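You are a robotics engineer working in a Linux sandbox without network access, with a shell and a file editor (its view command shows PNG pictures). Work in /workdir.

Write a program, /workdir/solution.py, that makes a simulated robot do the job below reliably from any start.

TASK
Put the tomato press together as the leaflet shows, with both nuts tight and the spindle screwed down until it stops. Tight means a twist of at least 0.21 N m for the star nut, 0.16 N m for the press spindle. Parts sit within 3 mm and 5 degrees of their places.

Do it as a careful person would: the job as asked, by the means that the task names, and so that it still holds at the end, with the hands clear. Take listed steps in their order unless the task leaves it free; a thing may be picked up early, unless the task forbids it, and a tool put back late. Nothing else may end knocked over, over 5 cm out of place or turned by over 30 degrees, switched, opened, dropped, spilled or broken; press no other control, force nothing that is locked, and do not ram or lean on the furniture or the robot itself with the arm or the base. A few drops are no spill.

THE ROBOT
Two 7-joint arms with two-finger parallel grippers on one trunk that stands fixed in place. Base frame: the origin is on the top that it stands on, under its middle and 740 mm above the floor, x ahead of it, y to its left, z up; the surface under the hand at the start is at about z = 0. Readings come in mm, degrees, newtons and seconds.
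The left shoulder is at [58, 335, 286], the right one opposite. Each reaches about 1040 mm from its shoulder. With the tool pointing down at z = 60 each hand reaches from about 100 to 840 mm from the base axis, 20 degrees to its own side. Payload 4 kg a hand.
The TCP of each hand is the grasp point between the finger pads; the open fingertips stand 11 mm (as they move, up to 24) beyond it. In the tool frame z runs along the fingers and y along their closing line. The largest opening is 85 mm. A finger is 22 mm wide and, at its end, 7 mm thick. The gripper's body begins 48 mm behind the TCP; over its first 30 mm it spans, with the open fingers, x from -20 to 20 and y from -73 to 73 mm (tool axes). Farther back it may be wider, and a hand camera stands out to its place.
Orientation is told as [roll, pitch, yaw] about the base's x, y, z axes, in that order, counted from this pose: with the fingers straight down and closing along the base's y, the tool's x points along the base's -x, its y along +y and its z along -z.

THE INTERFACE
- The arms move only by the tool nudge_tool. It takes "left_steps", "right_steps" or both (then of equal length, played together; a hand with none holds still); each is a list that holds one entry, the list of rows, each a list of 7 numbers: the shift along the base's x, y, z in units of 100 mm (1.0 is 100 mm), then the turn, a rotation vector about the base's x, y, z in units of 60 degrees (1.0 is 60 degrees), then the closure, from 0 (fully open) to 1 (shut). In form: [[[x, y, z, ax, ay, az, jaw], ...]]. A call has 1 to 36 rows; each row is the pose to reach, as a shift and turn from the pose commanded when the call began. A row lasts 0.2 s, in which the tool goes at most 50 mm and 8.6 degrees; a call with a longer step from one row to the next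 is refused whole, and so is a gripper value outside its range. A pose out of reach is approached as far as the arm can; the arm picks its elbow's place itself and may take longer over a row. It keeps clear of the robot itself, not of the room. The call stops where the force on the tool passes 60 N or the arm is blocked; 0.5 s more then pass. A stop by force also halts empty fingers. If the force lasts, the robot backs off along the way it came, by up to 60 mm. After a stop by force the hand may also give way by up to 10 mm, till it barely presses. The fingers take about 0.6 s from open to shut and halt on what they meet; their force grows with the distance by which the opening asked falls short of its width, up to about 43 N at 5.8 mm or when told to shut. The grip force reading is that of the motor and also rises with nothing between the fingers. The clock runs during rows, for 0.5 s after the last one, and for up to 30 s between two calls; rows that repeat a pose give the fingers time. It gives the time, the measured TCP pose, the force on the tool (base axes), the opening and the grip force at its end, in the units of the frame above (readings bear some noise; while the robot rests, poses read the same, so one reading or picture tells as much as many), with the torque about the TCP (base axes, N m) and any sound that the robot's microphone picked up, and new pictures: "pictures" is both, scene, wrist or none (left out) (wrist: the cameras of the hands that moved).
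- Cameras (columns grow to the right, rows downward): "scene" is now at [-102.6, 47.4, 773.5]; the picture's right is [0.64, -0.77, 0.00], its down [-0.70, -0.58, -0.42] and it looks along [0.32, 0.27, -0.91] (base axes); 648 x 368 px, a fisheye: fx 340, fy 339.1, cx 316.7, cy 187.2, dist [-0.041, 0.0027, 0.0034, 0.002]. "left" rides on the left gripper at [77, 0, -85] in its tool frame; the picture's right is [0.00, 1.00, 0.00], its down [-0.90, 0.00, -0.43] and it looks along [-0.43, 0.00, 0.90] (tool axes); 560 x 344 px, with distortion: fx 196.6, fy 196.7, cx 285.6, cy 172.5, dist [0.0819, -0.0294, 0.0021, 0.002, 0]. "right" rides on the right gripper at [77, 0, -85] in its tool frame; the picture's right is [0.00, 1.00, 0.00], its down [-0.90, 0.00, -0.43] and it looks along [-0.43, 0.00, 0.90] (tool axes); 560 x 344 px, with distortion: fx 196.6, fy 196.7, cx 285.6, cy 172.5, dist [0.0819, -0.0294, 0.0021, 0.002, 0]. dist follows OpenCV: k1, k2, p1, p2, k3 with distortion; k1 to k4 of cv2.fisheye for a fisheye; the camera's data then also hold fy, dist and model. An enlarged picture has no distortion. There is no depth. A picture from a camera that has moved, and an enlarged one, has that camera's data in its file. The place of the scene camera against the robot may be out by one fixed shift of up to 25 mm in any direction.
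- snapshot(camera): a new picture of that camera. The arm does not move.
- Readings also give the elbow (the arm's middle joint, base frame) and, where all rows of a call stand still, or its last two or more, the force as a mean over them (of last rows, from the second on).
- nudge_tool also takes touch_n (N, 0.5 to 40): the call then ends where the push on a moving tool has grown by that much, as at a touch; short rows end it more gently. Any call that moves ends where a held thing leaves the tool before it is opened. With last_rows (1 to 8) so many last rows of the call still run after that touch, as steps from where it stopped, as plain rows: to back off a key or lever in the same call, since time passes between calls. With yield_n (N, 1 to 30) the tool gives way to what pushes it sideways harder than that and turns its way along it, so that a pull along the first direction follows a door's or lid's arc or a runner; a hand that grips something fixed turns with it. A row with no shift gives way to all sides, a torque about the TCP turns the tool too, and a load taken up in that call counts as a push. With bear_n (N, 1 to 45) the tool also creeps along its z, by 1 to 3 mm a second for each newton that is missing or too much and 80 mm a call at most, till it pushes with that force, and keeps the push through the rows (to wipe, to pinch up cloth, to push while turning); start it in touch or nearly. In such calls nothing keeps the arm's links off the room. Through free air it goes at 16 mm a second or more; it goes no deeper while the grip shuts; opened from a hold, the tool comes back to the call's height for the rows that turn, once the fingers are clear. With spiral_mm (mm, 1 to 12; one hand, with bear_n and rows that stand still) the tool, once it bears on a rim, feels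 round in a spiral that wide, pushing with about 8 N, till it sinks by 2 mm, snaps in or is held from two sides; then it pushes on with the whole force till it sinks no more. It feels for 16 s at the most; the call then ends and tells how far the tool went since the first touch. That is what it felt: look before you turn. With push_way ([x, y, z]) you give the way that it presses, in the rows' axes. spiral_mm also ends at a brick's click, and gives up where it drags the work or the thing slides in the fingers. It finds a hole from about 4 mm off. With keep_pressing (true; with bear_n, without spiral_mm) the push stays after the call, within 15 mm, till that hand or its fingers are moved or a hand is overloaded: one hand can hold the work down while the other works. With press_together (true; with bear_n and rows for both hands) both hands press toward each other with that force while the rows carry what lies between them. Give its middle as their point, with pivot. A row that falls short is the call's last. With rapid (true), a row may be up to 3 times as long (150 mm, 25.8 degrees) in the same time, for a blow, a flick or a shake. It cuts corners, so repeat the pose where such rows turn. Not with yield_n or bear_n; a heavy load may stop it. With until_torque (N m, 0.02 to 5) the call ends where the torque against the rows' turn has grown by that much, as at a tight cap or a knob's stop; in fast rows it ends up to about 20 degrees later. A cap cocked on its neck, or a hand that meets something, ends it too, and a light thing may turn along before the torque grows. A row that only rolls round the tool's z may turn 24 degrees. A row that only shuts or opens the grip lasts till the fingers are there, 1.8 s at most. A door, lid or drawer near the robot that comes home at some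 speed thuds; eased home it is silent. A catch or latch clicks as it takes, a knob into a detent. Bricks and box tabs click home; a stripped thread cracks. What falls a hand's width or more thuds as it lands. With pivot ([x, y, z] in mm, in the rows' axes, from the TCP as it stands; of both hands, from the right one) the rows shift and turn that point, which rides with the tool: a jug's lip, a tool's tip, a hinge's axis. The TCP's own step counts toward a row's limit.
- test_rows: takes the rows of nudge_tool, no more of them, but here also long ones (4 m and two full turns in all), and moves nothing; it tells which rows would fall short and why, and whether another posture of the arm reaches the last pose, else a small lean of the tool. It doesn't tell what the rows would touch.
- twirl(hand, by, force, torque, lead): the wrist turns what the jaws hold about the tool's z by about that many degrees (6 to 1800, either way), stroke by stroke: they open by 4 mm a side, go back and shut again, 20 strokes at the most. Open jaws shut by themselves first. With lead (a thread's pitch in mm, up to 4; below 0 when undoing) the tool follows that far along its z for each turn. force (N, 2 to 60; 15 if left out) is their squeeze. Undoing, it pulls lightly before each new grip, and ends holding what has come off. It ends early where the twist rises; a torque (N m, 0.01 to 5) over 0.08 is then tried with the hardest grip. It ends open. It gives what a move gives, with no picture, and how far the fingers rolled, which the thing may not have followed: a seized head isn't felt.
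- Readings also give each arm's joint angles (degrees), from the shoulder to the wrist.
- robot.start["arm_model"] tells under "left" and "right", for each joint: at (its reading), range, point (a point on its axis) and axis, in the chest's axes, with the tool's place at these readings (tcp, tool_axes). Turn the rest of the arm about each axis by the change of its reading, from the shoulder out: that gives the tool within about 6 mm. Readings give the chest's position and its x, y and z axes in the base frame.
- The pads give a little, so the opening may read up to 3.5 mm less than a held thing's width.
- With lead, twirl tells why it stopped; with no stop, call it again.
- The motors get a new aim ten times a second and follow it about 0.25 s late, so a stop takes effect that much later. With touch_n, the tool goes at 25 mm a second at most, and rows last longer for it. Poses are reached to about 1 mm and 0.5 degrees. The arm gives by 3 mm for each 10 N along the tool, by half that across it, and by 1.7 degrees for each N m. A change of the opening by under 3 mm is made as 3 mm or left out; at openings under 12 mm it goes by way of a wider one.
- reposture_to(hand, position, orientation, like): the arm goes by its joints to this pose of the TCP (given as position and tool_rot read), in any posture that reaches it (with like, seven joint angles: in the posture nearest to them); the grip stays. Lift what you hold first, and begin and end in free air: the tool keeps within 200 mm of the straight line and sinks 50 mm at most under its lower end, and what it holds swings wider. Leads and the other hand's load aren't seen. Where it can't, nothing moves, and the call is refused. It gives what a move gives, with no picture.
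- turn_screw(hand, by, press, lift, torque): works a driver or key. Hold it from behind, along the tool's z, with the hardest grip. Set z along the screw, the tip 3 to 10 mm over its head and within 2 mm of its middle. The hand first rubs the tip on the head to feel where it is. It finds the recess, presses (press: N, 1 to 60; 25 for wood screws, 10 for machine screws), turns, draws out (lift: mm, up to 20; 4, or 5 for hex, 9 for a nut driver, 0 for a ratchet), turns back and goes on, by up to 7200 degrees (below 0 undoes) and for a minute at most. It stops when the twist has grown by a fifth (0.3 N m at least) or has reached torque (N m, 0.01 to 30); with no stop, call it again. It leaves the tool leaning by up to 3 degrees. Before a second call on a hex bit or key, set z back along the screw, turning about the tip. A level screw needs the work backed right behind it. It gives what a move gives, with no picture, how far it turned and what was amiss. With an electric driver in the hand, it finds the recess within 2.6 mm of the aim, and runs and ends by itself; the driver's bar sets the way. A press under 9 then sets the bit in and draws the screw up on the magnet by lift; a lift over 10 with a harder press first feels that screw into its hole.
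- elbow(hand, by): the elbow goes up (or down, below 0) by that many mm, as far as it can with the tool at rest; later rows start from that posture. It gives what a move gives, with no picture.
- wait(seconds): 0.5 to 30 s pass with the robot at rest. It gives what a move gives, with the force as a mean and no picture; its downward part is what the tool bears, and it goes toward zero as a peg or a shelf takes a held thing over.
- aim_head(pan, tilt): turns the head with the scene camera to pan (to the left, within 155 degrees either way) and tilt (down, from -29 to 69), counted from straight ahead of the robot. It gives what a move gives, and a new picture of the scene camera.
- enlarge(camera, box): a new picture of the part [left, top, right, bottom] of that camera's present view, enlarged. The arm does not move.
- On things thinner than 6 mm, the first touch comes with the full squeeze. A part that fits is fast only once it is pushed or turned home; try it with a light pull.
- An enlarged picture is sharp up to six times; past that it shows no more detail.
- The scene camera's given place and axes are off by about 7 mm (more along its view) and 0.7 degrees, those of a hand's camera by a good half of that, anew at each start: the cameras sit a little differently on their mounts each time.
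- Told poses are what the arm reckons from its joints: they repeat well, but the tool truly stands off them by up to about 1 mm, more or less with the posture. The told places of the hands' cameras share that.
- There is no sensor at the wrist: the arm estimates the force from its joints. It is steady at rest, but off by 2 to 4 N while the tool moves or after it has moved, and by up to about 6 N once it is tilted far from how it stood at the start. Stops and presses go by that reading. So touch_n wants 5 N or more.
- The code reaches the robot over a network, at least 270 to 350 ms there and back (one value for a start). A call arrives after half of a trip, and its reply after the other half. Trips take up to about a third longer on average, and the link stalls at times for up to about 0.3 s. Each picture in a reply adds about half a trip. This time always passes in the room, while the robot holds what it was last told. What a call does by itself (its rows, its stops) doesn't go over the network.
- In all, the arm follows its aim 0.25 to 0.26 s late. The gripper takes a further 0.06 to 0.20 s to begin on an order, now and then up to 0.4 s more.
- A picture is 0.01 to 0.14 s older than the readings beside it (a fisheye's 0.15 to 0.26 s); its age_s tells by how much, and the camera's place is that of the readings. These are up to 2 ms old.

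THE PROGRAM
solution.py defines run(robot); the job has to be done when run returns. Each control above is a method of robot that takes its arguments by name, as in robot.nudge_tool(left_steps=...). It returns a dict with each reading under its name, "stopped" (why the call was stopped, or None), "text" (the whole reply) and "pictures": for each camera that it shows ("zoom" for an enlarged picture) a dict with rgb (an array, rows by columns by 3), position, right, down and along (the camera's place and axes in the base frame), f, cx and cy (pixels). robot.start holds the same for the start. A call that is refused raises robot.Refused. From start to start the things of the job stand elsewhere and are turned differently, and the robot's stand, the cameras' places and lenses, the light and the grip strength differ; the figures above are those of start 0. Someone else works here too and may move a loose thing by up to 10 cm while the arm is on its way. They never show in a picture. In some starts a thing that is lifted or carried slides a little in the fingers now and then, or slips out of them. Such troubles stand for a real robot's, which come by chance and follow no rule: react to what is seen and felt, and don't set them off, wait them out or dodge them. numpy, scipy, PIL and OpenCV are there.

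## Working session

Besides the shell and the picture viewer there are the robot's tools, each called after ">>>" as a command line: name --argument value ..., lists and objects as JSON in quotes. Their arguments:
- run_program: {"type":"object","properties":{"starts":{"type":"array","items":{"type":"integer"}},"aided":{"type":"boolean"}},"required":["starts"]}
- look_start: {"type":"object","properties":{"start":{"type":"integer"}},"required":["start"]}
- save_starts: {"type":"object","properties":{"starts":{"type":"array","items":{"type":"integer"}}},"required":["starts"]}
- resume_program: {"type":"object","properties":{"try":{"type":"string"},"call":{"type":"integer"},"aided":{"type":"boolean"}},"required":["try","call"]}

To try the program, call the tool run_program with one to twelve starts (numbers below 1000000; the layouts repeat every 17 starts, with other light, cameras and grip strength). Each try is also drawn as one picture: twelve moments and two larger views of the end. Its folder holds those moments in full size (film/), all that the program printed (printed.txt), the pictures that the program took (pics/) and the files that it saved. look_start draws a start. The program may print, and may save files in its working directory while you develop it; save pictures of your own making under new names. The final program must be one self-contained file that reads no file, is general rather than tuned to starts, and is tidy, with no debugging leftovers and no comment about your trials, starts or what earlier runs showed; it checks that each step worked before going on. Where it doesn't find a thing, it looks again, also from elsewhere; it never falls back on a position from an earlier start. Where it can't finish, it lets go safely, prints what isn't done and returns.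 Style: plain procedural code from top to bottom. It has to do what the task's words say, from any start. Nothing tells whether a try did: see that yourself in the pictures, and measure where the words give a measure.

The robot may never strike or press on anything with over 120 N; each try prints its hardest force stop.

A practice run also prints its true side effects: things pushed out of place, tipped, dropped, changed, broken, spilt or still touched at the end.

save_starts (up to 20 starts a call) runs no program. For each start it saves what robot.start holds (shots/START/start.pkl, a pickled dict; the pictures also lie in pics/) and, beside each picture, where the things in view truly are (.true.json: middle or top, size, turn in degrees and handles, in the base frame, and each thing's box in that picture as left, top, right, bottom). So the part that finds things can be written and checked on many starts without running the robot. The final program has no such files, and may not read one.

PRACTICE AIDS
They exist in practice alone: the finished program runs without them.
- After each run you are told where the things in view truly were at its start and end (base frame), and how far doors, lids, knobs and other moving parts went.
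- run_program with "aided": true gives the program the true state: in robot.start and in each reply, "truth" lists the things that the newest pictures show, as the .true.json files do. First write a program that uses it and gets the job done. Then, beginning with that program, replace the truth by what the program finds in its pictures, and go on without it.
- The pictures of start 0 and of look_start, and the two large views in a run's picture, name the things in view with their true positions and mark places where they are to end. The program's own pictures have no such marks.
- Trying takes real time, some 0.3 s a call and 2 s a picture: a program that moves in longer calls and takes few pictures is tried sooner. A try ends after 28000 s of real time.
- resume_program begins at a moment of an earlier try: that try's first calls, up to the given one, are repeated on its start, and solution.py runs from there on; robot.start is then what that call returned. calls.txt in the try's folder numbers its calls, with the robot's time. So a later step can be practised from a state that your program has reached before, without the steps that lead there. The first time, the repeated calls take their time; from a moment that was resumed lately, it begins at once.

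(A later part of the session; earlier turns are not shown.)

```bash
cd /workdir; cat src/h_find.py
```

```text
# ---------------------------------------------------------------- finding things

def things(*kinds):
    return [thing for thing in S['things'] if thing['kind'] in kinds]


def lacking(kind):
    """Whether a thing of this kind is still to be found. One for which no plan could be made may be a mistake."""
    return sum(not thing.get('doubted') for thing in things(kind)) < COUNTS[kind]


def press_pose():
    return things('base')[0]['pose']


def middle_of(thing):
    return apply(thing['pose'], SHAPES[thing['kind']]['middle'][None])[0]


def blocks_of(some):
    return [(SHAPES[thing['kind']]['solids'], thing['pose']) for thing in some]


def on_table(points, margin=0.0):
    """Which points lie over the press's stretch of the table."""
    x, y, _ = np.moveaxis(apply(inv(things('room')[0]['pose']), points), -1, 0)
    return (x > margin) & (x < TABLE_DEPTH - margin) & (y < -margin) & (y > margin - STRETCH)


def from_edges(points):
    """How far points are from the table's long edges, over which a thing could fall."""
    return TABLE_DEPTH / 2 - np.abs(apply(inv(things('room')[0]['pose']), points)[..., 0] - TABLE_DEPTH / 2)


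def learn_table_tone(views):
    """The table's tone in each hand's camera, from the patch in front of the trunk."""
    patch = grid(span(80, 300, 10), span(-200, 450, 10), [0])
    for hand in {view['hand'] for view in views}:
        seen = [lookup(view['tone'], project(view, patch[in_sight(view, patch)])[0]) for view in views if view['hand'] == hand]
        S['table'][hand] = np.median(np.vstack(seen), 0)


def sort_colours(view):
    """Give each pixel a colour by how its tone differs from the table's."""
    tone = cv2.GaussianBlur(view['tone'], (0, 0), 0.7) - S['table'][view['hand']].astype(np.float32)
    for reach in (0.05, 0.03):
        plain = (np.abs(tone[::3, ::3, 1:]).max(2) < reach) & (np.abs(tone[::3, ::3, 0]) < 0.7) & (view['open'][::3, ::3] > 0)
        if plain.mean() > 0.06:
            tone -= np.median(tone[::3, ::3][plain], 0)
    bright, red, yellow = np.moveaxis(tone, 2, 0)
    grey = np.abs(red) + np.abs(yellow) < 0.085
    weight = (grey & (view['open'] > 0) & (np.abs(bright) < 0.5))[::4, ::4].astype(np.float32)
    around = cv2.GaussianBlur(weight * bright[::4, ::4], (0, 0), 12) / (cv2.GaussianBlur(weight, (0, 0), 12) + 0.05)
    dim = (bright < cv2.resize(np.minimum(around, 0), bright.shape[::-1]) - 0.3) & (red + yellow < 0.03)
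    blue = red + yellow < -0.085
    wood = (yellow + 0.25 * bright > 0.185) & (bright > -0.55) & (red > 0.06)
    view['colour'] = np.select([(red > 0.3) & (yellow < 0.5 * red - 0.08), wood, (yellow > 0.055) & (red > 0.06),
                                (blue & (bright < -0.05)) | dim, blue | (bright > 0.3), grey],
                               [RED, WOOD, BROWN, DARK, PALE, TABLE], OTHER).astype(np.uint8)


def match(kind, pose, shifts, views, step):
    """How well edges and colours bear out a thing at the pose, moved by each of the shifts, to within a step."""
    shape, total, weight = SHAPES[kind], 0.0, 0.0
    for view in views:
        edges, shown = edge_scores(shape, pose, shifts, view, step / max(grain(view, apply(pose, shape['middle'][None])[0]), 0.1))
        total, weight = total + edges * colour_scores(shape, pose, shifts, view) * shown, weight + shown
    return total / (weight + 0.25)


def close_in(kind, pose, views, reach):
    """The best pose within reach of this one, moved and turned on the table."""
    middle = apply(pose, SHAPES[kind]['middle'][None])[0]
    shifts = grid(span(-reach, reach, reach / 4), span(-reach, reach, reach / 4), [0])
    turns = np.degrees(reach / SHAPES[kind]['radius']) * np.array([0, -0.3, 0.3, -0.6, 0.6, -1, 1])
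    poses = [shift(*middle) @ turn(Z, a) @ shift(*-middle) @ pose for a in turns[:1 if looks_round(kind, pose) else 7]]
    scores = np.array([match(kind, turned, shifts, views, reach / 3) for turned in poses])
    best = np.unravel_index(scores.argmax(), scores.shape)
    return shift(*shifts[best[1]]) @ poses[best[0]], scores.max()


def looks_round(kind, pose):
    return kind in ROUND and lean(pose) < 10


def sweep(kind, rests, places, views, step):
    """For each place on the table, the best of these resting poses and its score."""
    scores = np.zeros((len(rests), len(places)))
    tiles = np.floor(places[:, :2] / max(0.45 * views[0]['eye'][2], 2 * SHAPES[kind]['radius'])) @ [1, 1000]
    for part in (tiles == key for key in np.unique(tiles)):
        middle = places[part].mean(0)
        facing = [view for view in views if in_sight(view, places[part] + 10 * Z).any() or kind == 'leaflet']
        for n, rest in enumerate(rests if facing else []):
            scores[n, part] = match(kind, shift(*middle) @ rest, places[part] - middle, facing, step)
    poses = np.array(rests)[scores.argmax(0)]
    poses[:, :3, 3] += places
    return poses, scores.max(0)


def find_room(views):
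    """The table with the wall at its end and the railing along its front, from where its colour shows."""
    seen = np.zeros(len(CELLS), np.uint8)
    for view in views:
        seen |= at_cells(view, (view['colour'] == TABLE) & view['open'])
    cells = CELLS[cv2.morphologyEx(seen.reshape(MAP_SIZE, -1), cv2.MORPH_OPEN, np.ones((9, 9), np.uint8)).ravel() > 0]
    rears, best = np.arange(-400, 1, 3), (0, 0, 0)
    for yaw in span(-90, 45, 0.5):
        across = np.sort(cells @ turn(Z, yaw)[:3, 0])
        counts = np.searchsorted(across, rears + TABLE_DEPTH - 10) - np.searchsorted(across, rears + 10)
        best = max(best, (counts.max(), yaw, rears[counts.argmax()]))
    pose = turn(Z, best[1]) @ shift(best[2])
    local = apply(inv(pose), cells)
    pose = pose @ shift(0, np.percentile(local[(local[:, 0] > 100) & (local[:, 0] < 500), 1], 99.7) + 5)
    return dict(kind='room', pose=fit(SHAPES['room'], pose, views, [10, 10, 0, 0, 0, 1], reaches=(14, 8, 5, 3))[0])


def at_cells(view, mask):
    """Which cells of the table's map show within this mask."""
    pixels, depth = project(view, CELLS)
    return (lookup(255 * mask.astype(np.uint8), pixels) == 255) & (depth > 50) & (depth < 1000)


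def find_leaflets(views):
    room = things('room')[0]['pose']
    places = apply(room, grid(span(400, 700, 20), span(-2000, -200, 20), [0]))
    poses, scores = sweep('leaflet', [turn(Z, heading(room[:, 0]) + a) for a in span(-15, 15, 5)], places, views, 18)
    found = []
    for _ in range(2):
        pose, score = close_in('leaflet', close_in('leaflet', poses[scores.argmax()], views, 24)[0], views, 8)
        scores[distance(poses, pose) < 420] = 0
        log('leaflet', round(score, 2), pose[:2, 3], heading(pose[:, 0]))  #dev
        if score > 0.22:
            found.append(dict(kind='leaflet', pose=fit(SHAPES['leaflet'], pose, views, [4, 4, 0, 0, 0, 1], reaches=(6, 4, 3))[0]))
    return found


def neighbours(thing):
    """The things that may hide a part of this one."""
    return [other for other in S['things'] if other is not thing and other['kind'] != 'room'
            and np.linalg.norm(middle_of(other) - middle_of(thing)) < SHAPES[other['kind']]['radius'] + SHAPES[thing['kind']]['radius'] + 130]


def shown_spots(thing, view):
    """The thing's spots that face the camera, their colours, and which of them nothing hides."""
    points, colours = facing_spots(SHAPES[thing['kind']], thing['pose'], view)
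    shown = in_sight(view, points)
    for solids, pose in blocks_of(neighbours(thing) + [thing]) if shown.any() else []:
        shown[shown] = ~hidden(solids, pose, view['eye'], points[shown] + 1.5 * unit(view['eye'] - points[shown]))
    return points, colours, shown


def colours_seen(thing, view):
    """How much of a thing is in sight, and which shares of that have its own colour and the table's."""
    points, colours, shown = shown_spots(thing, view)
    if not shown.any():
        return 0.0, 0.0, 0.0
    columns, rows = np.round(project(view, points[shown])[0]).astype(int).T
    found = view['colour'][rows, columns]
    return shown.mean(), np.mean(found & colours[shown] > 0), np.mean(found == TABLE)


def levelled(thing, view):
    """The nearest pose in which a part rests on the bare table, with its middle at the same place in the view."""
    kind, pose = thing['kind'], thing['pose']
    spins = np.arange(0, 360, dict(stave=90, yoke=180).get(kind, 5))
    ups = np.array([(pose @ turn(Z, spin) @ turn(X, -tilt))[:3, 2] for spin, tilt in grid(spins, TOPPLED[kind])])
    up = ups[ups[:, 2].argmax()]
    rest = resting(kind, turn(unit(np.cross(up, Z)), np.degrees(np.arccos(min(up[2], 1)))) @ pose)
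    place = ground(view, project(view, middle_of(thing)[None])[0], middle_of(dict(thing, pose=rest))[2])[0]
    return shift(*place[:2]) @ rest


def best_view(thing, views):
    """The view that shows a thing in most detail, and its blur there: a pixel's size, counted larger if a part is hidden."""
    blurs = [max(grain(view, middle_of(thing)), 0.2) / max(np.r_[shown_spots(thing, view)[2], 0].mean(), 1e-3) ** 2 for view in views]
    return views[np.argmin(blurs)], min(blurs)


def spout_first(pose, views):
    """This pose of the base or its opposite: the one with the spout where red has shown, till staves are in the press."""
    body = [solid for n, solid in enumerate(SHAPES['base']['solids']) if n != 2]
    for view in views if len(S['seated']) < 3 else []:
        for side in (1, -1):
            spots = apply(pose, side * grid([-5, 0, 5], [-100, -104, -108], [0]) + 27 * Z)
            pixels = project(view, spots)[0]
            shown = in_sight(view, spots) & ~hidden(body, pose, view['eye'], ground(view, pixels))
            red, bare = (lookup(np.uint8(view['colour'] == colour), pixels)[shown].sum() for colour in (RED, TABLE))
            S['spout'] = S['spout'] - side * pose[:3, 1] * (float(red) - bare) / max(grain(view, spots[0]), 1)
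    return pose @ turn(Z, 180 * (S['spout'] @ pose[:3, 1] > 0))


def fit_part(kind, pose, view, slack, frame, options):
    """Fit a kind's shape. The spindle is then tried with the lobes of its knob, turned this way and that."""
    fits = [fit(SHAPES[kind], pose, [view], slack, frame=frame, **options)]
    for spin in range(0, 60, 10) if kind == 'spindle' and fits[0][1] > 0.3 else []:
        pose, support = fit(LOBED[kind], fits[0][0] @ turn(Z, spin), [view], slack, frame=turn(Z, -spin) @ frame, **options)
        fits.append((pose @ turn(Z, -spin), support))
    return max(fits, key=lambda each: each[1])


def settle(thing, views, reach):
    """Fit a thing to the best of the views. Returns whether edges and colours there bear it out."""
    kind, shape = thing['kind'], SHAPES[thing['kind']]
    view, thing['blur'] = best_view(thing, views)
    fine = max(0.8, 0.6 * grain(view, middle_of(thing)))
    options = dict(others=blocks_of(neighbours(thing)), reaches=np.geomspace(max(reach, 2 * fine), fine, 5))
    may_lean = kind == 'stave' or thing.get('fallen')
    pose = levelled(thing, view) if may_lean else thing['pose']
    pose, support = fit_part(kind, pose, view, [5, 5, 0, 0, 0, 0 if looks_round(kind, pose) else 5],
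                             inv(pose) @ shift(*middle_of(dict(thing, pose=pose))), options)
    if may_lean:
        free, free_support = fit_part(kind, thing['pose'], view, [6, 6, 6, 8, 8, 8], shift(*shape['middle']), options)
        sunk = room_at(apply(pose, thing_points(kind)), [thing]).min() < -3.5
        raised = apply(free - pose, shape['middle'][None])[0, 2] > (2 + 2 * fine) * min(1, 55 / shape['radius'])
        if free_support > support + (-0.05 if sunk else 0.08) and raised:
            pose, support = free, free_support
    thing['pose'] = spout_first(pose, views) if kind == 'base' and support > 0.35 else pose
    shown, own, bare = colours_seen(thing, view)
    thing.update(support=support, likeness=support * own)
    log('   fit', kind, middle_of(thing), 'tilt %.1f blur %.2f support %.2f shown %.2f own %.2f bare %.2f' % (tilt_of(pose), thing['blur'], support, shown, own, bare))  #dev
    return support > 0.35 and support * own > 0.33 and own > 0.65 and shown > 0.2


def explain(view, some):
    """Close the pixels that these things account for."""
    for thing in some:
        own = np.bitwise_or.reduce(SHAPES[thing['kind']]['spot_colours']) if thing['kind'] in COUNTS else 255
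        size = 1 + int(np.clip(1.5 / grain(view, middle_of(thing)), 1, 6)) + 4 * (thing['kind'] not in COUNTS)
        view['open'] = view['open'] & ~(covered(view, blocks_of([thing]), size) & ((view['colour'] != WOOD) | (own & WOOD > 0)))


def blobs(view, colour):
    """The open pixels of a colour, without those in thin streaks."""
    size = 3 + 2 * int(1.2 * view['f'] / view['eye'][2])
    return np.argwhere(cv2.erode((view['colour'] & colour > 0) * view['open'], np.ones((size, size), np.uint8)))[:, ::-1]


def search_step(kind):
    return np.clip(SHAPES[kind]['radius'] / 10, 3.5, 9)


def guesses(kind, rests, propped, rest_of):
    """Poses that a thing may have where its colour shows, with their scores. If that is a common one, it is propped only on known things."""
    colour, anchor, period = SIGNS[kind]
    radius, step = SHAPES[kind]['radius'], search_step(kind)
    poses, scores = [np.zeros((0, 4, 4))], [np.zeros(0)]
    signs = [blobs(view, colour) for view in rest_of]
    for n, rest in enumerate(rests + propped):
        x, y, z = apply(rest, np.array([anchor], float))[0]
        places = np.vstack([ground(view, pixels, z) for view, pixels in zip(rest_of, signs)])
        if kind == 'nut' and rest[2, 2] < -0.8:  # its brass end hides the dark middle
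            places = (places[:, None] + ring(9, 0, 8)).reshape(-1, 3)
        places = np.unique(np.round(places[on_table(places, 5)] / step) @ [1, 1j, 0]) * step
        places = np.c_[places.real, places.imag, 0 * places.real]
        if n >= len(rests) and len(places) and colour not in (WOOD, RED):
            places = places[room_at(places + z * Z, most=radius + 20) < radius + 10]
        if len(places) > 3:
            yaws = [0] if looks_round(kind, rest) else span(0, 360 if propped else period, np.degrees(1.6 * step / radius))[1:]
            found = sweep(kind, [turn(Z, a) @ shift(-x, -y) @ rest for a in yaws], places, rest_of, step)
            poses, scores = poses + [found[0]], scores + [found[1]]
    return np.vstack(poses), np.concatenate(scores)


def discover(kind, views, rest_of):
    """Search what is left of the views for more things of a kind."""
    anchor, step = np.array([SIGNS[kind][1]], float), search_step(kind)
    poses, scores = guesses(kind, [resting(kind, turn(X, tilt), support) for tilt, support in RESTS.get(kind, [(0, 0)])], [], rest_of)
    for _ in range(3 * COUNTS[kind] + 1):
        if not len(scores) or scores.max() < 0.1 or not lacking(kind):
            break
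        guess = poses[scores.argmax()]
        scores[(distance(poses, guess) < 3 * step) & (angle(poses, guess) < 25)] = 0
        pose, score = close_in(kind, guess, rest_of, step)
        thing = dict(kind=kind, pose=pose)
        if score > 0.15 and settle(thing, views, step):
            log('   new', kind, 'score %.2f' % score)  #dev
            S['things'].append(thing)
            points = apply(poses, anchor)[:, 0]
            before = np.sum([in_sight(view, points) for view in rest_of], 0)
            for view in rest_of:
                explain(view, [thing])
            scores *= np.sum([in_sight(view, points) for view in rest_of], 0) > 0.5 * before


def unexplained_on_press(view):
    """Like unexplained, but the press and the arms' feet stay open, and only those edges count that they don't account for."""
    press = things('base', 'column') + S['seated']
    rest = {key: value for key, value in view.items() if isinstance(key, str)}
    rest['open'] = unexplained(view)['open'] | view['open'] & covered(view, blocks_of(press), 6)
    rest['fresh'] = np.ones(view['open'].shape, np.uint8)
    for thing in press:
        shape, width = SHAPES[thing['kind']], 2 + int(2 / grain(view, middle_of(thing)))
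        index = shown_edges(shape, thing['pose'], view, blocks_of(neighbours(thing)), 2000)
        ends = [project(view, apply(thing['pose'], shape['points'][index] + mm * shape['along'][index]))[0] for mm in (-2, 2)]
        cv2.polylines(rest['fresh'], np.round(np.stack(ends, 1)).astype(np.int32), False, 0, width)
    explain(rest, loose('stave', 'plate', 'block'))
    return rest


def discover_fallen(kind, views):
    """Search the views for parts of a kind that may lie in any way, on the table or on other things."""
    step, rest_of = search_step(kind), [unexplained_on_press(view) for view in views]
    rests = [turn(X, tilt) for tilt in TOPPLED[kind]] + [turn(Y, 90)] * (kind == 'stave')
    if kind == 'yoke':
        propped = [turn(Y, pitch) @ turn(X, roll) for pitch, roll in grid(span(0, 24, 6), span(-90, 90, 30))]
    elif kind == 'stave':
        propped = [turn(X, tilt) @ turn(Z, spin) for tilt, spin in grid(span(6, 90, 12), span(0, 150, 30))]
    else:
        propped = [turn(X, tilt) for tilt in span(0, 180, 15)]
    poses, scores = guesses(kind, [resting(kind, rest) for rest in rests],
                            [resting(kind, rest, support) for rest in propped for support in (0, 28, 70, 115)], rest_of)
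    best = np.argsort(-scores)[:3000]
    poses, scores = poses[best], scores[best]
    if len(best):
        scores *= np.percentile(room_at(apply(poses, thing_points(kind)[::3])), 15, axis=1) > -4
    found = []
    while len(scores) and scores.max() > 0.1 and len(found) < 30:
        thing = dict(kind=kind, pose=close_in(kind, poses[scores.argmax()], rest_of, step)[0], fallen=True)
        scores[(distance(poses, poses[scores.argmax()]) < 3 * step) & (angle(poses, poses[scores.argmax()]) < 20)] = 0
        likely = settle(thing, views, step) and settle(thing, views, step / 2) and thing['support'] > 0.58
        found.append((likely * thing['likeness'] * match(kind, thing['pose'], np.zeros((1, 3)), rest_of, 1.5)[0], thing))
        log('      cand', found[-1][0] * 100)  #dev
    for score, thing in sorted(found, key=lambda each: -each[0]):
        points = apply(thing['pose'], thing_points(kind))
        if (score > 0.14 and lacking(kind) and np.percentile(room_at(points), 5) > -3
                and max(in_sight(view, points).mean() for view in rest_of) > 0.4):
            log('   fallen', kind, middle_of(thing), tilt_of(thing['pose']), '%.2f %.2f' % (thing['support'], score), check(thing))  #dev
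            S['things'].append(dict(thing, seen_from=best_view(thing, views)[0]['eye']))
            for view in rest_of:
                explain(view, [thing])


def try_propped(thing, view):
    """Give a part that fits badly a pose near by in which it is propped up, if that fits much better."""
    before = list(S['things'])
    forget(thing)
    discover_fallen(thing['kind'], [view])
    for new in S['things'][len(before) - 1:]:
        if new['support'] > max(thing['support'] + 0.12, 0.72) and np.linalg.norm(middle_of(new) - middle_of(thing)) < 60:
            thing.update(pose=new['pose'], support=new['support'], fallen=True)
    S['things'] = before


def unexplained(view):
    """A copy of the view in which only the table, and what is on it but not yet known, is open."""
    rest = dict(view, open=view['open'] & covered(view, [([cuboid(4, TABLE_DEPTH - 4, -1900, -2, 0, 1)], things('room')[0]['pose'])]))
    explain(rest, [thing for thing in S['things'] if thing['kind'] != 'room'])
    return rest


def forget(thing):
    S['things'] = [other for other in S['things'] if other is not thing]


def known(thing):
    return any(other is thing for other in S['things'])


def loose(*kinds):
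    """The things of these kinds that are neither in a hand nor in the press."""
    return [thing for thing in things(*kinds) if not thing.get('hand') and 'seat' not in thing]


def follow_base():
    """What sits in the press goes where its base is."""
    S['things'] = [thing for thing in S['things'] if 'seat' not in thing]
    for base in things('base'):
        for thing in S['seated']:
            thing['pose'] = base['pose'] @ thing['seat']
        S['things'] += S['seated']


def move_press(pose):
    things('base')[0]['pose'] = pose
    follow_base()


def recheck(views, wanted):
    """Fit the loose things anew where the views cast doubt on them or show them better, and forget those that they don't bear out.

    Returns the forgotten things that may be there all the same.
    """
    unsure = []
    for thing in sorted(loose(*COUNTS), key=lambda thing: -middle_of(thing)[2]):
        view, blur = best_view(thing, views)
        shown, own, bare = colours_seen(thing, view)
        before = dict(thing)
        doubt = (blur < 0.8 * thing['blur'] or bare > 0.15 or own < 0.6) and not (thing['kind'] == 'base' and S['seated'])
        grazing = unit(view['eye'] - middle_of(thing))[2] < 0.42 and np.linalg.norm(view['eye'] - middle_of(thing)) > 280
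        if shown < 0.25 or not (thing is wanted or doubt and not grazing):
            continue
        borne_out = bare < 0.6 and (settle(thing, [view], np.clip(3 * thing['blur'], 3, 9)) or thing['support'] > 0.7 + bare / 3)
        if not borne_out or thing is wanted and thing.get('fallen') and thing['support'] < 0.55:
            thing.update(before)
            if blur < 2.5 or bare > 0.6:
                log('   gone', thing['kind'], middle_of(thing), 'shown %.2f own %.2f bare %.2f' % (shown, own, bare))  #dev
                forget(thing)
                unsure += [thing] * int(bare < 0.45 and thing is not wanted)
    return unsure


def notice(views, wanted=None, fallen=None):
    """Bring the things up to date with these views; the wanted one is fitted anew in any case, and one kind may have fallen."""
    for view in views:
        sort_colours(view)
    unsure = recheck(views, wanted)
    kept = list(S['things'])
    follow_base()
    if not things('base'):
        discover('base', views, [unexplained(view) for view in views])
        follow_base()
    if fallen and lacking(fallen):
        discover_fallen(fallen, views)
    missing = [kind for kind in COUNTS if lacking(kind) and kind != 'base' and (things('base') or not S['seated'])]
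    rest_of = [unexplained(view) for view in views] if missing else []
    for kind in missing:
        discover(kind, views, rest_of)
    for thing in unsure:
        new = [other for other in things(thing['kind']) if all(other is not old for old in kept)]
        if lacking(thing['kind']) and all(np.linalg.norm(middle_of(other) - middle_of(thing)) > 45 for other in new):
            S['things'].append(thing)
            kept.append(thing)
    S['things'] = [thing for thing in S['things'] if not thing.get('doubted') or lacking(thing['kind'])]
    follow_base()


def map_clutter(views):
    """How far each cell of the table's map is from what else lies about."""
    strange, bare = np.zeros((2, len(CELLS)), bool)
    for view in views:
        rest = unexplained(view)
        strange |= at_cells(rest, (rest['colour'] & (PALE | BROWN | OTHER) > 0) & rest['open'])
        bare |= at_cells(view, (view['colour'] == TABLE) & view['open'])
    clutter = cv2.morphologyEx((strange & ~bare).reshape(MAP_SIZE, -1).astype(np.uint8), cv2.MORPH_OPEN, np.ones((3, 3), np.uint8))
    S['clutter'] = 5 * cv2.distanceTransform(1 - clutter, cv2.DIST_L2, 3) - 12
```

```bash
cd /workdir; cat src/j_handle.py
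```

```text
# ---------------------------------------------------------------- taking and setting down

def box_round(thing, margin):
    low, high, _ = bounds(thing)
    return grid(*zip(low - margin * (X + Y), high + margin * (X + Y)))


def examine(hand, thing, margin):
    """Look at a thing and at what is around it. Returns whether it is still there."""
    view = look(hand, box_round(thing, margin))
    notice([view], thing, thing['kind'] if thing.get('fallen') else None)
    if known(thing) and thing['kind'] == 'stave' and thing['support'] < 0.8:
        try_propped(thing, view)
    return known(thing)


def feel(hand, goal, newtons=8, via=None):
    """Go slowly to the goal, or till the hand meets something. Returns how far short it ended."""
    start = tool_pose(hand)
    play(hand, line(start, goal, 5) if via is None else line(start, via, 5, 3) + line(via, goal, 5), touch_n=newtons)
    log('  feel', (S['read']['stopped'] or '')[:17], (tool_pose(hand) - goal)[:3, 3], force(hand))  #dev
    return distance(tool_pose(hand), goal)


def draw_back(hand, length=APPROACH):
    play(hand, line(tool_pose(hand), tool_pose(hand) @ shift(0, 0, -length), 20))


def approach(plan):
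    """Look at a thing from above and from near by, and end with the hand before it. Returns the plan as it is then, or None."""
    hand, thing = plan['hand'], plan['thing']
    for height, margin in ((SAFE_HEIGHT, 110), (0, 20), (0, None)):
        tool = thing['pose'] @ plan['grip']['pose']
        near = tool @ shift(0, 0, -APPROACH)
        aim_jaws(hand, plan['grip']['opening'])
        if (distance(tool_pose(hand), near) > 6 or angle(tool_pose(hand), near) > 6) and not go_over(hand, tool, height, APPROACH):
            S['shunned'].append(tool)
            return None
        if margin:
            if not examine(hand, thing, margin):
                return None
            plan = plan_move(hand, thing, plan['task']) or plan['aim'] == DRAGGING and plan_drag(hand, thing, plan['task'])
            if not plan:
                return None
    return plan


def drag(plan):
    """Press the fingertips on a thing and draw it over the table."""
    hand, thing = plan['hand'], plan['thing']
    tool = thing['pose'] @ plan['grip']['pose']
    log(' drag', middle_of(thing), plan['slide'], 'lean', lean(tool), 'open', plan['grip']['opening'], check(thing))  #dev
    if feel(hand, shift(0, 0, -1) @ tool, via=tool @ shift(0, 0, 6 - APPROACH)) < 4:
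        start = tool_pose(hand)
        play(hand, [start] * 4 + line(start, shift(*plan['slide']) @ start, 6), bear_n=9, push_way=[0, 0, -1])
        log('  dragged', (tool_pose(hand) - start)[:3, 3], force(hand), S['read']['stopped'])  #dev
        thing.update(pose=shift(*(tool_pose(hand) - start)[:2, 3]) @ thing['pose'], blur=3.0)
    S['shunned'].append(tool)
    draw_back(hand)
    examine(hand, thing, 80)


def pick(plan):
    """Grip a thing and lift it. Returns whether the hand holds it."""
    hand, thing, grip = plan['hand'], plan['thing'], plan['grip']
    tool, shifts = thing['pose'] @ grip['pose'], way_out(hand, thing, grip)
    log(' pick', thing['kind'], hand, middle_of(thing), 'aim', plan['aim'], 'lean', lean(tool), 'open', grip['opening'], check(thing))  #dev
    if feel(hand, tool, via=tool @ shift(0, 0, 6 - APPROACH)) < 3:
        set_jaws(hand, 0)
        log('  gap', gap(hand), force(hand), (tool_pose(hand) - tool)[:3, 3])  #dev
        if -5 < gap(hand) - grip['width'] < 3:
            thing.update(hand=hand, grip=inv(grip['hold']), width=gap(hand), origin=thing['pose'], fallen=False, doubted=False)
            S['held'][hand] = thing
            corners = [tool_pose(hand)] + [shift(*step) @ tool for step in shifts]
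            play(hand, [pose for a, b in zip(corners[:-1], corners[1:]) for pose in line(a, b, 14)])
            log('  lifted', gap(hand), force(hand), S['read']['left_wrist_torque'])  #dev
            return still_held(hand)
        if gap(hand) < 2.5:
            lose(hand, thing)
        set_jaws(hand, max(grip['opening'], gap(hand) + 6))
    S['shunned'].append(tool)
    draw_back(hand)
    return False


def lose(hand, thing):
    """Note that a part has fallen near the hand and has to be found anew."""
    log('  lost', thing['kind'], gap(hand))  #dev
    forget(thing)
    S['fallen'].add(thing['kind'])
    S['dropped'].append((hand, thing['kind'], tool_pose(hand)[:3, 3]))


def still_held(hand):
    """Whether the load is still between the fingers."""
    if S['held'][hand] and gap(hand) < 2.5:
        lose(hand, S['held'][hand])
        S['held'][hand] = None
    return S['held'][hand] is not None


def fit_load(thing, view):
    """The pose of a thing that may have slid or turned between the pads, and how well the view bears it out."""
    kind, tool = thing['kind'], view['tool']
    shape, slides = LOBED.get(kind, SHAPES[kind]), grid(span(-12, 12, 1), [0], span(-8, 17, 1))
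    pitches = dict(nut=[0], spindle=span(-18, 18, 3)).get(kind, span(-20, 20, 1 if shape['radius'] > 60 else 2))
    spins = dict(nut=span(-21, 21, 3), spindle=span(-28, 28, 7)).get(kind, span(-21, 21, 7) if kind == 'stave' and thing['width'] > 20 else [0])
    turns = grid(pitches, span(-6, 6, 3) if kind == 'spindle' else [0], spins)
    turned = [tool @ turn(Y, pitch) @ turn(X, roll) @ thing['grip'] @ turn(Z, spin) for pitch, roll, spin in turns]
    scores = np.array([edge_scores(shape, pose, slides @ tool[:3, :3].T, view, 1 / grain(view, tool[:3, 3]), 200)[0] for pose in turned])
    scores -= 0.004 * (np.linalg.norm(slides, axis=1) + np.linalg.norm(turns * [1, 1, kind not in LOBED], axis=1)[:, None])
    best = {len(turned) // 2, *np.argsort(-scores.max(1))[:5 + len(turned) // 50]}
    guesses = [tool @ thing['grip']] + [shift(*tool[:3, :3] @ slides[scores[n].argmax()]) @ turned[n] for n in best]
    slack = [1, 0.4, 1] + [0 if kind == 'nut' else 1] * 3  # a nut is too short to show how it leans
    fits = [fit(shape, guess, [view], slack, reaches=(2, 1.4, 1.0, 0.6, 0.4), frame=inv(guess) @ tool) for guess in guesses]
    if kind in LOBED:
        fits = [(pose @ turn(Z, -heading((inv(guesses[0]) @ pose)[:, 0])), support) for pose, support in fits]
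    return max(fits, key=lambda each: each[1] - 0.008 * (angle(each[0], guesses[0]) + distance(each[0], guesses[0])))


def check_load(hand):
    """See how the load sits between the fingers. Returns whether it is there."""
    if not still_held(hand):
        return False
    thing = S['held'][hand]
    corners = apply(thing['grip'], SHAPES[thing['kind']]['corners'])
    view = look(hand, apply(tool_pose(hand), np.vstack([corners + [x, 0, z] for x, z in grid([-13, 13], [-10, 18])])))
    pose, support = fit_load(thing, view)
    change = inv(view['tool']) @ pose @ inv(thing['grip'])  #dev
    log('  load', thing['kind'], change[:3, 3], rotvec(np.eye(4), change), 'support', '%.2f' % support, check(dict(thing, pose=pose)))  #dev
    if support > 0.4:
        thing['grip'] = inv(view['tool']) @ pose
    return True


def let_go(hand, spare):
    """Open the fingers by this much and draw them off the load."""
    thing = S['held'][hand]
    thing.update(pose=tool_pose(hand) @ thing['grip'], hand=None, blur=1.0)
    S['held'][hand] = None
    set_jaws(hand, max(thing['width'] + spare, gap(hand)))
    draw_back(hand)


def carry_over(hand, pose, height):
    """Carry the load to above this pose of it and see how it sits in the hand. Returns whether it got there."""
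    tool = pose @ inv(S['held'][hand]['grip'])
    if go_over(hand, tool, height):
        return check_load(hand)
    if still_held(hand):
        S['shunned'].append(tool)
    return False


def lower(hand, pose):
    """Set the load down at this pose, if the way there is clear and the place is still free."""
    thing = S['held'][hand]
    if not carry_over(hand, pose, SAFE_HEIGHT):
        return
    notice([look(hand)])
    if (pose is thing['origin'] or load_room(hand, thing, pose[None])[0] > 5) and carry_over(hand, pose, 18):
        tool = pose @ inv(thing['grip'])
        play(hand, line(tool_pose(hand), shift(0, 0, 8) @ tool, 10), touch_n=12)
        feel(hand, shift(0, 0, -1.5) @ tool, 6)
        if still_held(hand):
            let_go(hand, 12)
            thing.update(pose=pose, placed=pose is not thing['origin'], fallen=not right_way_up(dict(thing, pose=pose)) and thing['kind'] != 'stave')


def set_down(plan):
    """Put the load on a free place from which it can be taken better; or else back where it was, or else straight down."""
    hand, thing = plan['hand'], plan['thing']
    for attempt in range(6):
        if still_held(hand):
            grip = dict(plan['grip'], hold=inv(thing['grip']))
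            task = plan['task'] if plan['aim'] and attempt < 3 else dict(plan['task'], costs=None)
            pose = best_spot(hand, thing, grip, tool_pose(hand), plan['aim'] or FINAL, task)[0] if things('base') else None
            lower(hand, thing['origin'] if pose is None or attempt == 5 else pose)
    if thing['pose'] is thing['origin']:
        S['shunned'] += [thing['origin'] @ plan['grip']['pose']] * 2
    if still_held(hand):
        feel(hand, shift(0, 0, -lowest(hand, tool_pose(hand))) @ tool_pose(hand))
        let_go(hand, 12)
        lose(hand, thing)


# ---------------------------------------------------------------- mounting

def press_top():
    return max(bounds(thing)[1][2] for thing in things('base') + S['seated'])


def fit_base(pose, view):
    move_press(pose)
    return fit(SHAPES['base'], pose, [view], [3, 3, 1, 0, 0, 2], blocks_of(neighbours(things('base')[0])), (5, 3, 2, 1.2, 0.8, 0.6))


def locate_press(hand, seat):
    """Fit the base closely to a new picture that shows this seat, too. Returns whether it is about where it was thought."""
    base = things('base')[0]
    marks = np.vstack([ring(95, 32, 12), grid([-POST - 12, POST + 12], [0], [14, 112]), seat[:3, 3] + grid(*[[-20, 20]] * 3)])
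    view, level = look(hand, apply(base['pose'], marks)), shift(0, 0, -base['pose'][2, 3]) @ base['pose']
    fits = [fit_base(level, view)]
    for yaw, reach in grid(span(-8, 8, 2), [15, 45]) if fits[0][1] < 0.7 else []:
        shifts, turned = grid(span(-reach, reach, 2.5), span(-reach, reach, 2.5), [0]), level @ turn(Z, yaw)
        scores = edge_scores(SHAPES['base'], turned, shifts, view, 2.5 / grain(view, level[:3, 3]), 300)[0]
        fits.append(fit_base(shift(*shifts[scores.argmax()]) @ turned, view))
    pose, support = max(fits, key=lambda each: each[1])
    log('  base', (pose - level)[:3, 3], rotvec(level, pose), pose[2, 3], 'support', '%.2f' % support, check(dict(base, pose=pose)))  #dev
    if support < 0.55:
        move_press(level)
        notice([look(hand)], base)
        return False
    sort_colours(view)
    base['blur'] = 0.1
    move_press(spout_first(pose, [view]))
    return distance(pose, level) + 2 * angle(pose, level) < 15


def shift_press(plan):
    """Take the press by a post and slide it over the table."""
    hand, grip = plan['hand'], plan['grip']
    aim_jaws(hand, 40)
    for height in (press_top(), 0):
        if not go_over(hand, press_pose() @ grip['pose'], height, APPROACH) or not locate_press(hand, np.eye(4)):
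            return
    tool = press_pose() @ grip['pose']
    log(' shift', plan['slide'], hand, lean(tool))  #dev
    if feel(hand, tool, via=tool @ shift(0, 0, 6 - APPROACH)) < 3:
        set_jaws(hand, 0)
        start = tool_pose(hand)
        log('  gap', gap(hand), force(hand))  #dev
        if abs(gap(hand) - grip['width']) < 4:
            play(hand, line(start, shift(*plan['slide']) @ start, 4))
            log('  shifted', (tool_pose(hand) - start)[:3, 3], force(hand))  #dev
            move_press(shift(*(tool_pose(hand) - start)[:2, 3]) @ press_pose())
        set_jaws(hand, 40)
    draw_back(hand)
    locate_press(hand, np.eye(4))


def off_seat(hand, seat):
    """How far the load is beside its seat, and how far above it."""
    x, y, z = (inv(press_pose()) @ tool_pose(hand) @ S['held'][hand]['grip'])[:3, 3] - seat[:3, 3]
    return np.hypot(x, y), z


def bring_over(hand, seat):
    """Carry the load to just above where it meets the press, by way of a look at both. Returns whether it is there."""
    thing = S['held'][hand]
    for _ in range(3):
        if not things('base') or not carry_over(hand, press_pose() @ seat, press_top() + 14):
            return False
        if locate_press(hand, seat):
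            tool = press_pose() @ seat @ inv(thing['grip'])
            play(hand, line(tool_pose(hand), shift(0, 0, tool_pose(hand)[2, 3] - tool[2, 3]) @ tool, 10))
            return feel(hand, shift(0, 0, ENTRY[thing['kind']] + 7) @ tool) < 3
    return False


def push_home(hand, seat):
    """Lower the load onto its seat; if it catches, feel round for it or try a little aside. Returns whether it went in."""
    thing = S['held'][hand]
    kind, entry = thing['kind'], ENTRY[thing['kind']]
    caught = max(2.5, 0.4 * entry)
    for aside in np.vstack([np.zeros(3), ring(2, 0, 4)[[1, 3, 0, 2]]]):
        if not check_load(hand) or not locate_press(hand, seat):
            return False
        tool = press_pose() @ seat @ shift(*aside) @ inv(thing['grip'])
        play(hand, line(tool_pose(hand), shift(0, 0, entry + 5) @ tool, 10))
        feel(hand, shift(0, 0, -12 if kind in THREADS else -6) @ tool)
        log('  seat height', np.array(off_seat(hand, seat)))  #dev
        # feeling round would swing a stave between the pads
        if still_held(hand) and off_seat(hand, seat)[1] > caught and kind != 'stave':
            play(hand, [tool_pose(hand)] * 3, bear_n=10, spiral_mm=4, push_way=[0, 0, -1])
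            log('  spiral', S['read']['stopped'], (inv(press_pose()) @ tool_pose(hand) @ thing['grip'])[:3, 3] - seat[:3, 3])  #dev
        if still_held(hand) and off_seat(hand, seat)[1] > 2.5:
            feel(hand, shift(0, 0, -7 - off_seat(hand, seat)[1]) @ tool_pose(hand), 12)
        if not still_held(hand):
            return False
        beside, above = off_seat(hand, seat)
        if beside < 7 and -8 < above < caught:
            return True
        play(hand, line(tool_pose(hand), shift(0, 0, entry + 7 - above) @ tool_pose(hand), 8))
    return False


def tighten(hand, thing, seat):
    """Screw down what is between the fingers. Returns whether it stopped, twice running, at the twist that makes it tight."""
    thread, stops = THREADS[thing['kind']], 0
    for _ in range(14):
        stopped = command('twirl', hand=hand, by=400, force=20, torque=thread['torque'], lead=thread['pitch']) or ''
        log('  twirl', S['read']['text'][S['read']['text'].find('fingers rolled'):], (inv(press_pose()) @ tool_pose(hand))[:3, 3] - seat[:3, 3] * [1, 1, 0], joints(hand), check(dict(thing, pose=press_pose() @ seat)))  #dev
        stops = stops + 1 if 'torque asked' in stopped else 0
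        if stops == 2 or 'nothing' in stopped:
            break
        # the wrist strays over many strokes, so the open fingers go back to the thread's axis
        aim_jaws(hand, max(thing['width'] + 10, gap(hand)))
        start = wound_back(hand, thing['kind'], (press_pose() @ seat)[:3, 3])
        play(hand, polar_way(hand, to_polar(hand, tool_pose(hand)), to_polar(hand, start)))
    return stops == 2


def inspect(hand, thing):
    """Where a new picture shows a part that should be on its seat, how well it bears that out, and whether that is off the seat."""
    view = look(hand, box_round(dict(thing, pose=shift(0, 0, 8) @ thing['pose']), 25))
    slack = [0.7, 0.7, 3, 1, 1, 1] if thing['kind'] in THREADS else [3, 3, 3, 2, 2, 2]
    fits = [fit(SHAPES[thing['kind']], shift(0, 0, up) @ thing['pose'], [view], slack, blocks_of(neighbours(thing))) for up in (0, 5, 10, 16, 23)]
    pose, support = max(fits, key=lambda each: each[1] - 0.006 * distance(each[0], thing['pose']))
    off = middle_of(dict(thing, pose=pose)) - middle_of(thing)
    log('  sits', off, lean(pose), 'support', '%.2f' % support, check(thing))  #dev
    return pose, support, support > 0.5 and (np.linalg.norm(off[:2]) > 4 or off[2] > 5.5 or lean(pose) > 5)


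def note_seated(thing, seat, slack=False):
    thing.update(seat=seat, slack=slack)
    S['seated'].append(thing)
    follow_base()


def mount(plan):
    """Put the load on its seat in the press. Returns whether it is there."""
    hand, thing = plan['hand'], plan['thing']
    kind, tight = thing['kind'], False
    seat, cost = best_seat(hand, thing, plan['grip'], tool_pose(hand), plan['task']['seats'])
    if cost > 99:
        return False
    if not bring_over(hand, seat) or not push_home(hand, seat):
        if S['held'][hand]:
            S['dropped'].append((hand, kind, tool_pose(hand)[:3, 3]))  # another part may have fallen in its way
        return False
    if kind in THREADS:
        tight = tighten(hand, thing, seat)
        seat = shift(0, 0, THREADS[kind]['end'] - seat[2, 3]) @ seat
    let_go(hand, 8)
    if kind in THREADS:
        locate_press(hand, seat)
    thing['pose'] = press_pose() @ seat if things('base') else thing['pose']
    pose, support, astray = inspect(hand, thing)
    if tight or support > 0.28 and not astray:
        note_seated(thing, seat, kind in THREADS and (astray or not tight))
    elif astray:
        thing.update(pose=pose, fallen=True)
    else:
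        lose(hand, thing)
    return 'seat' in thing
```

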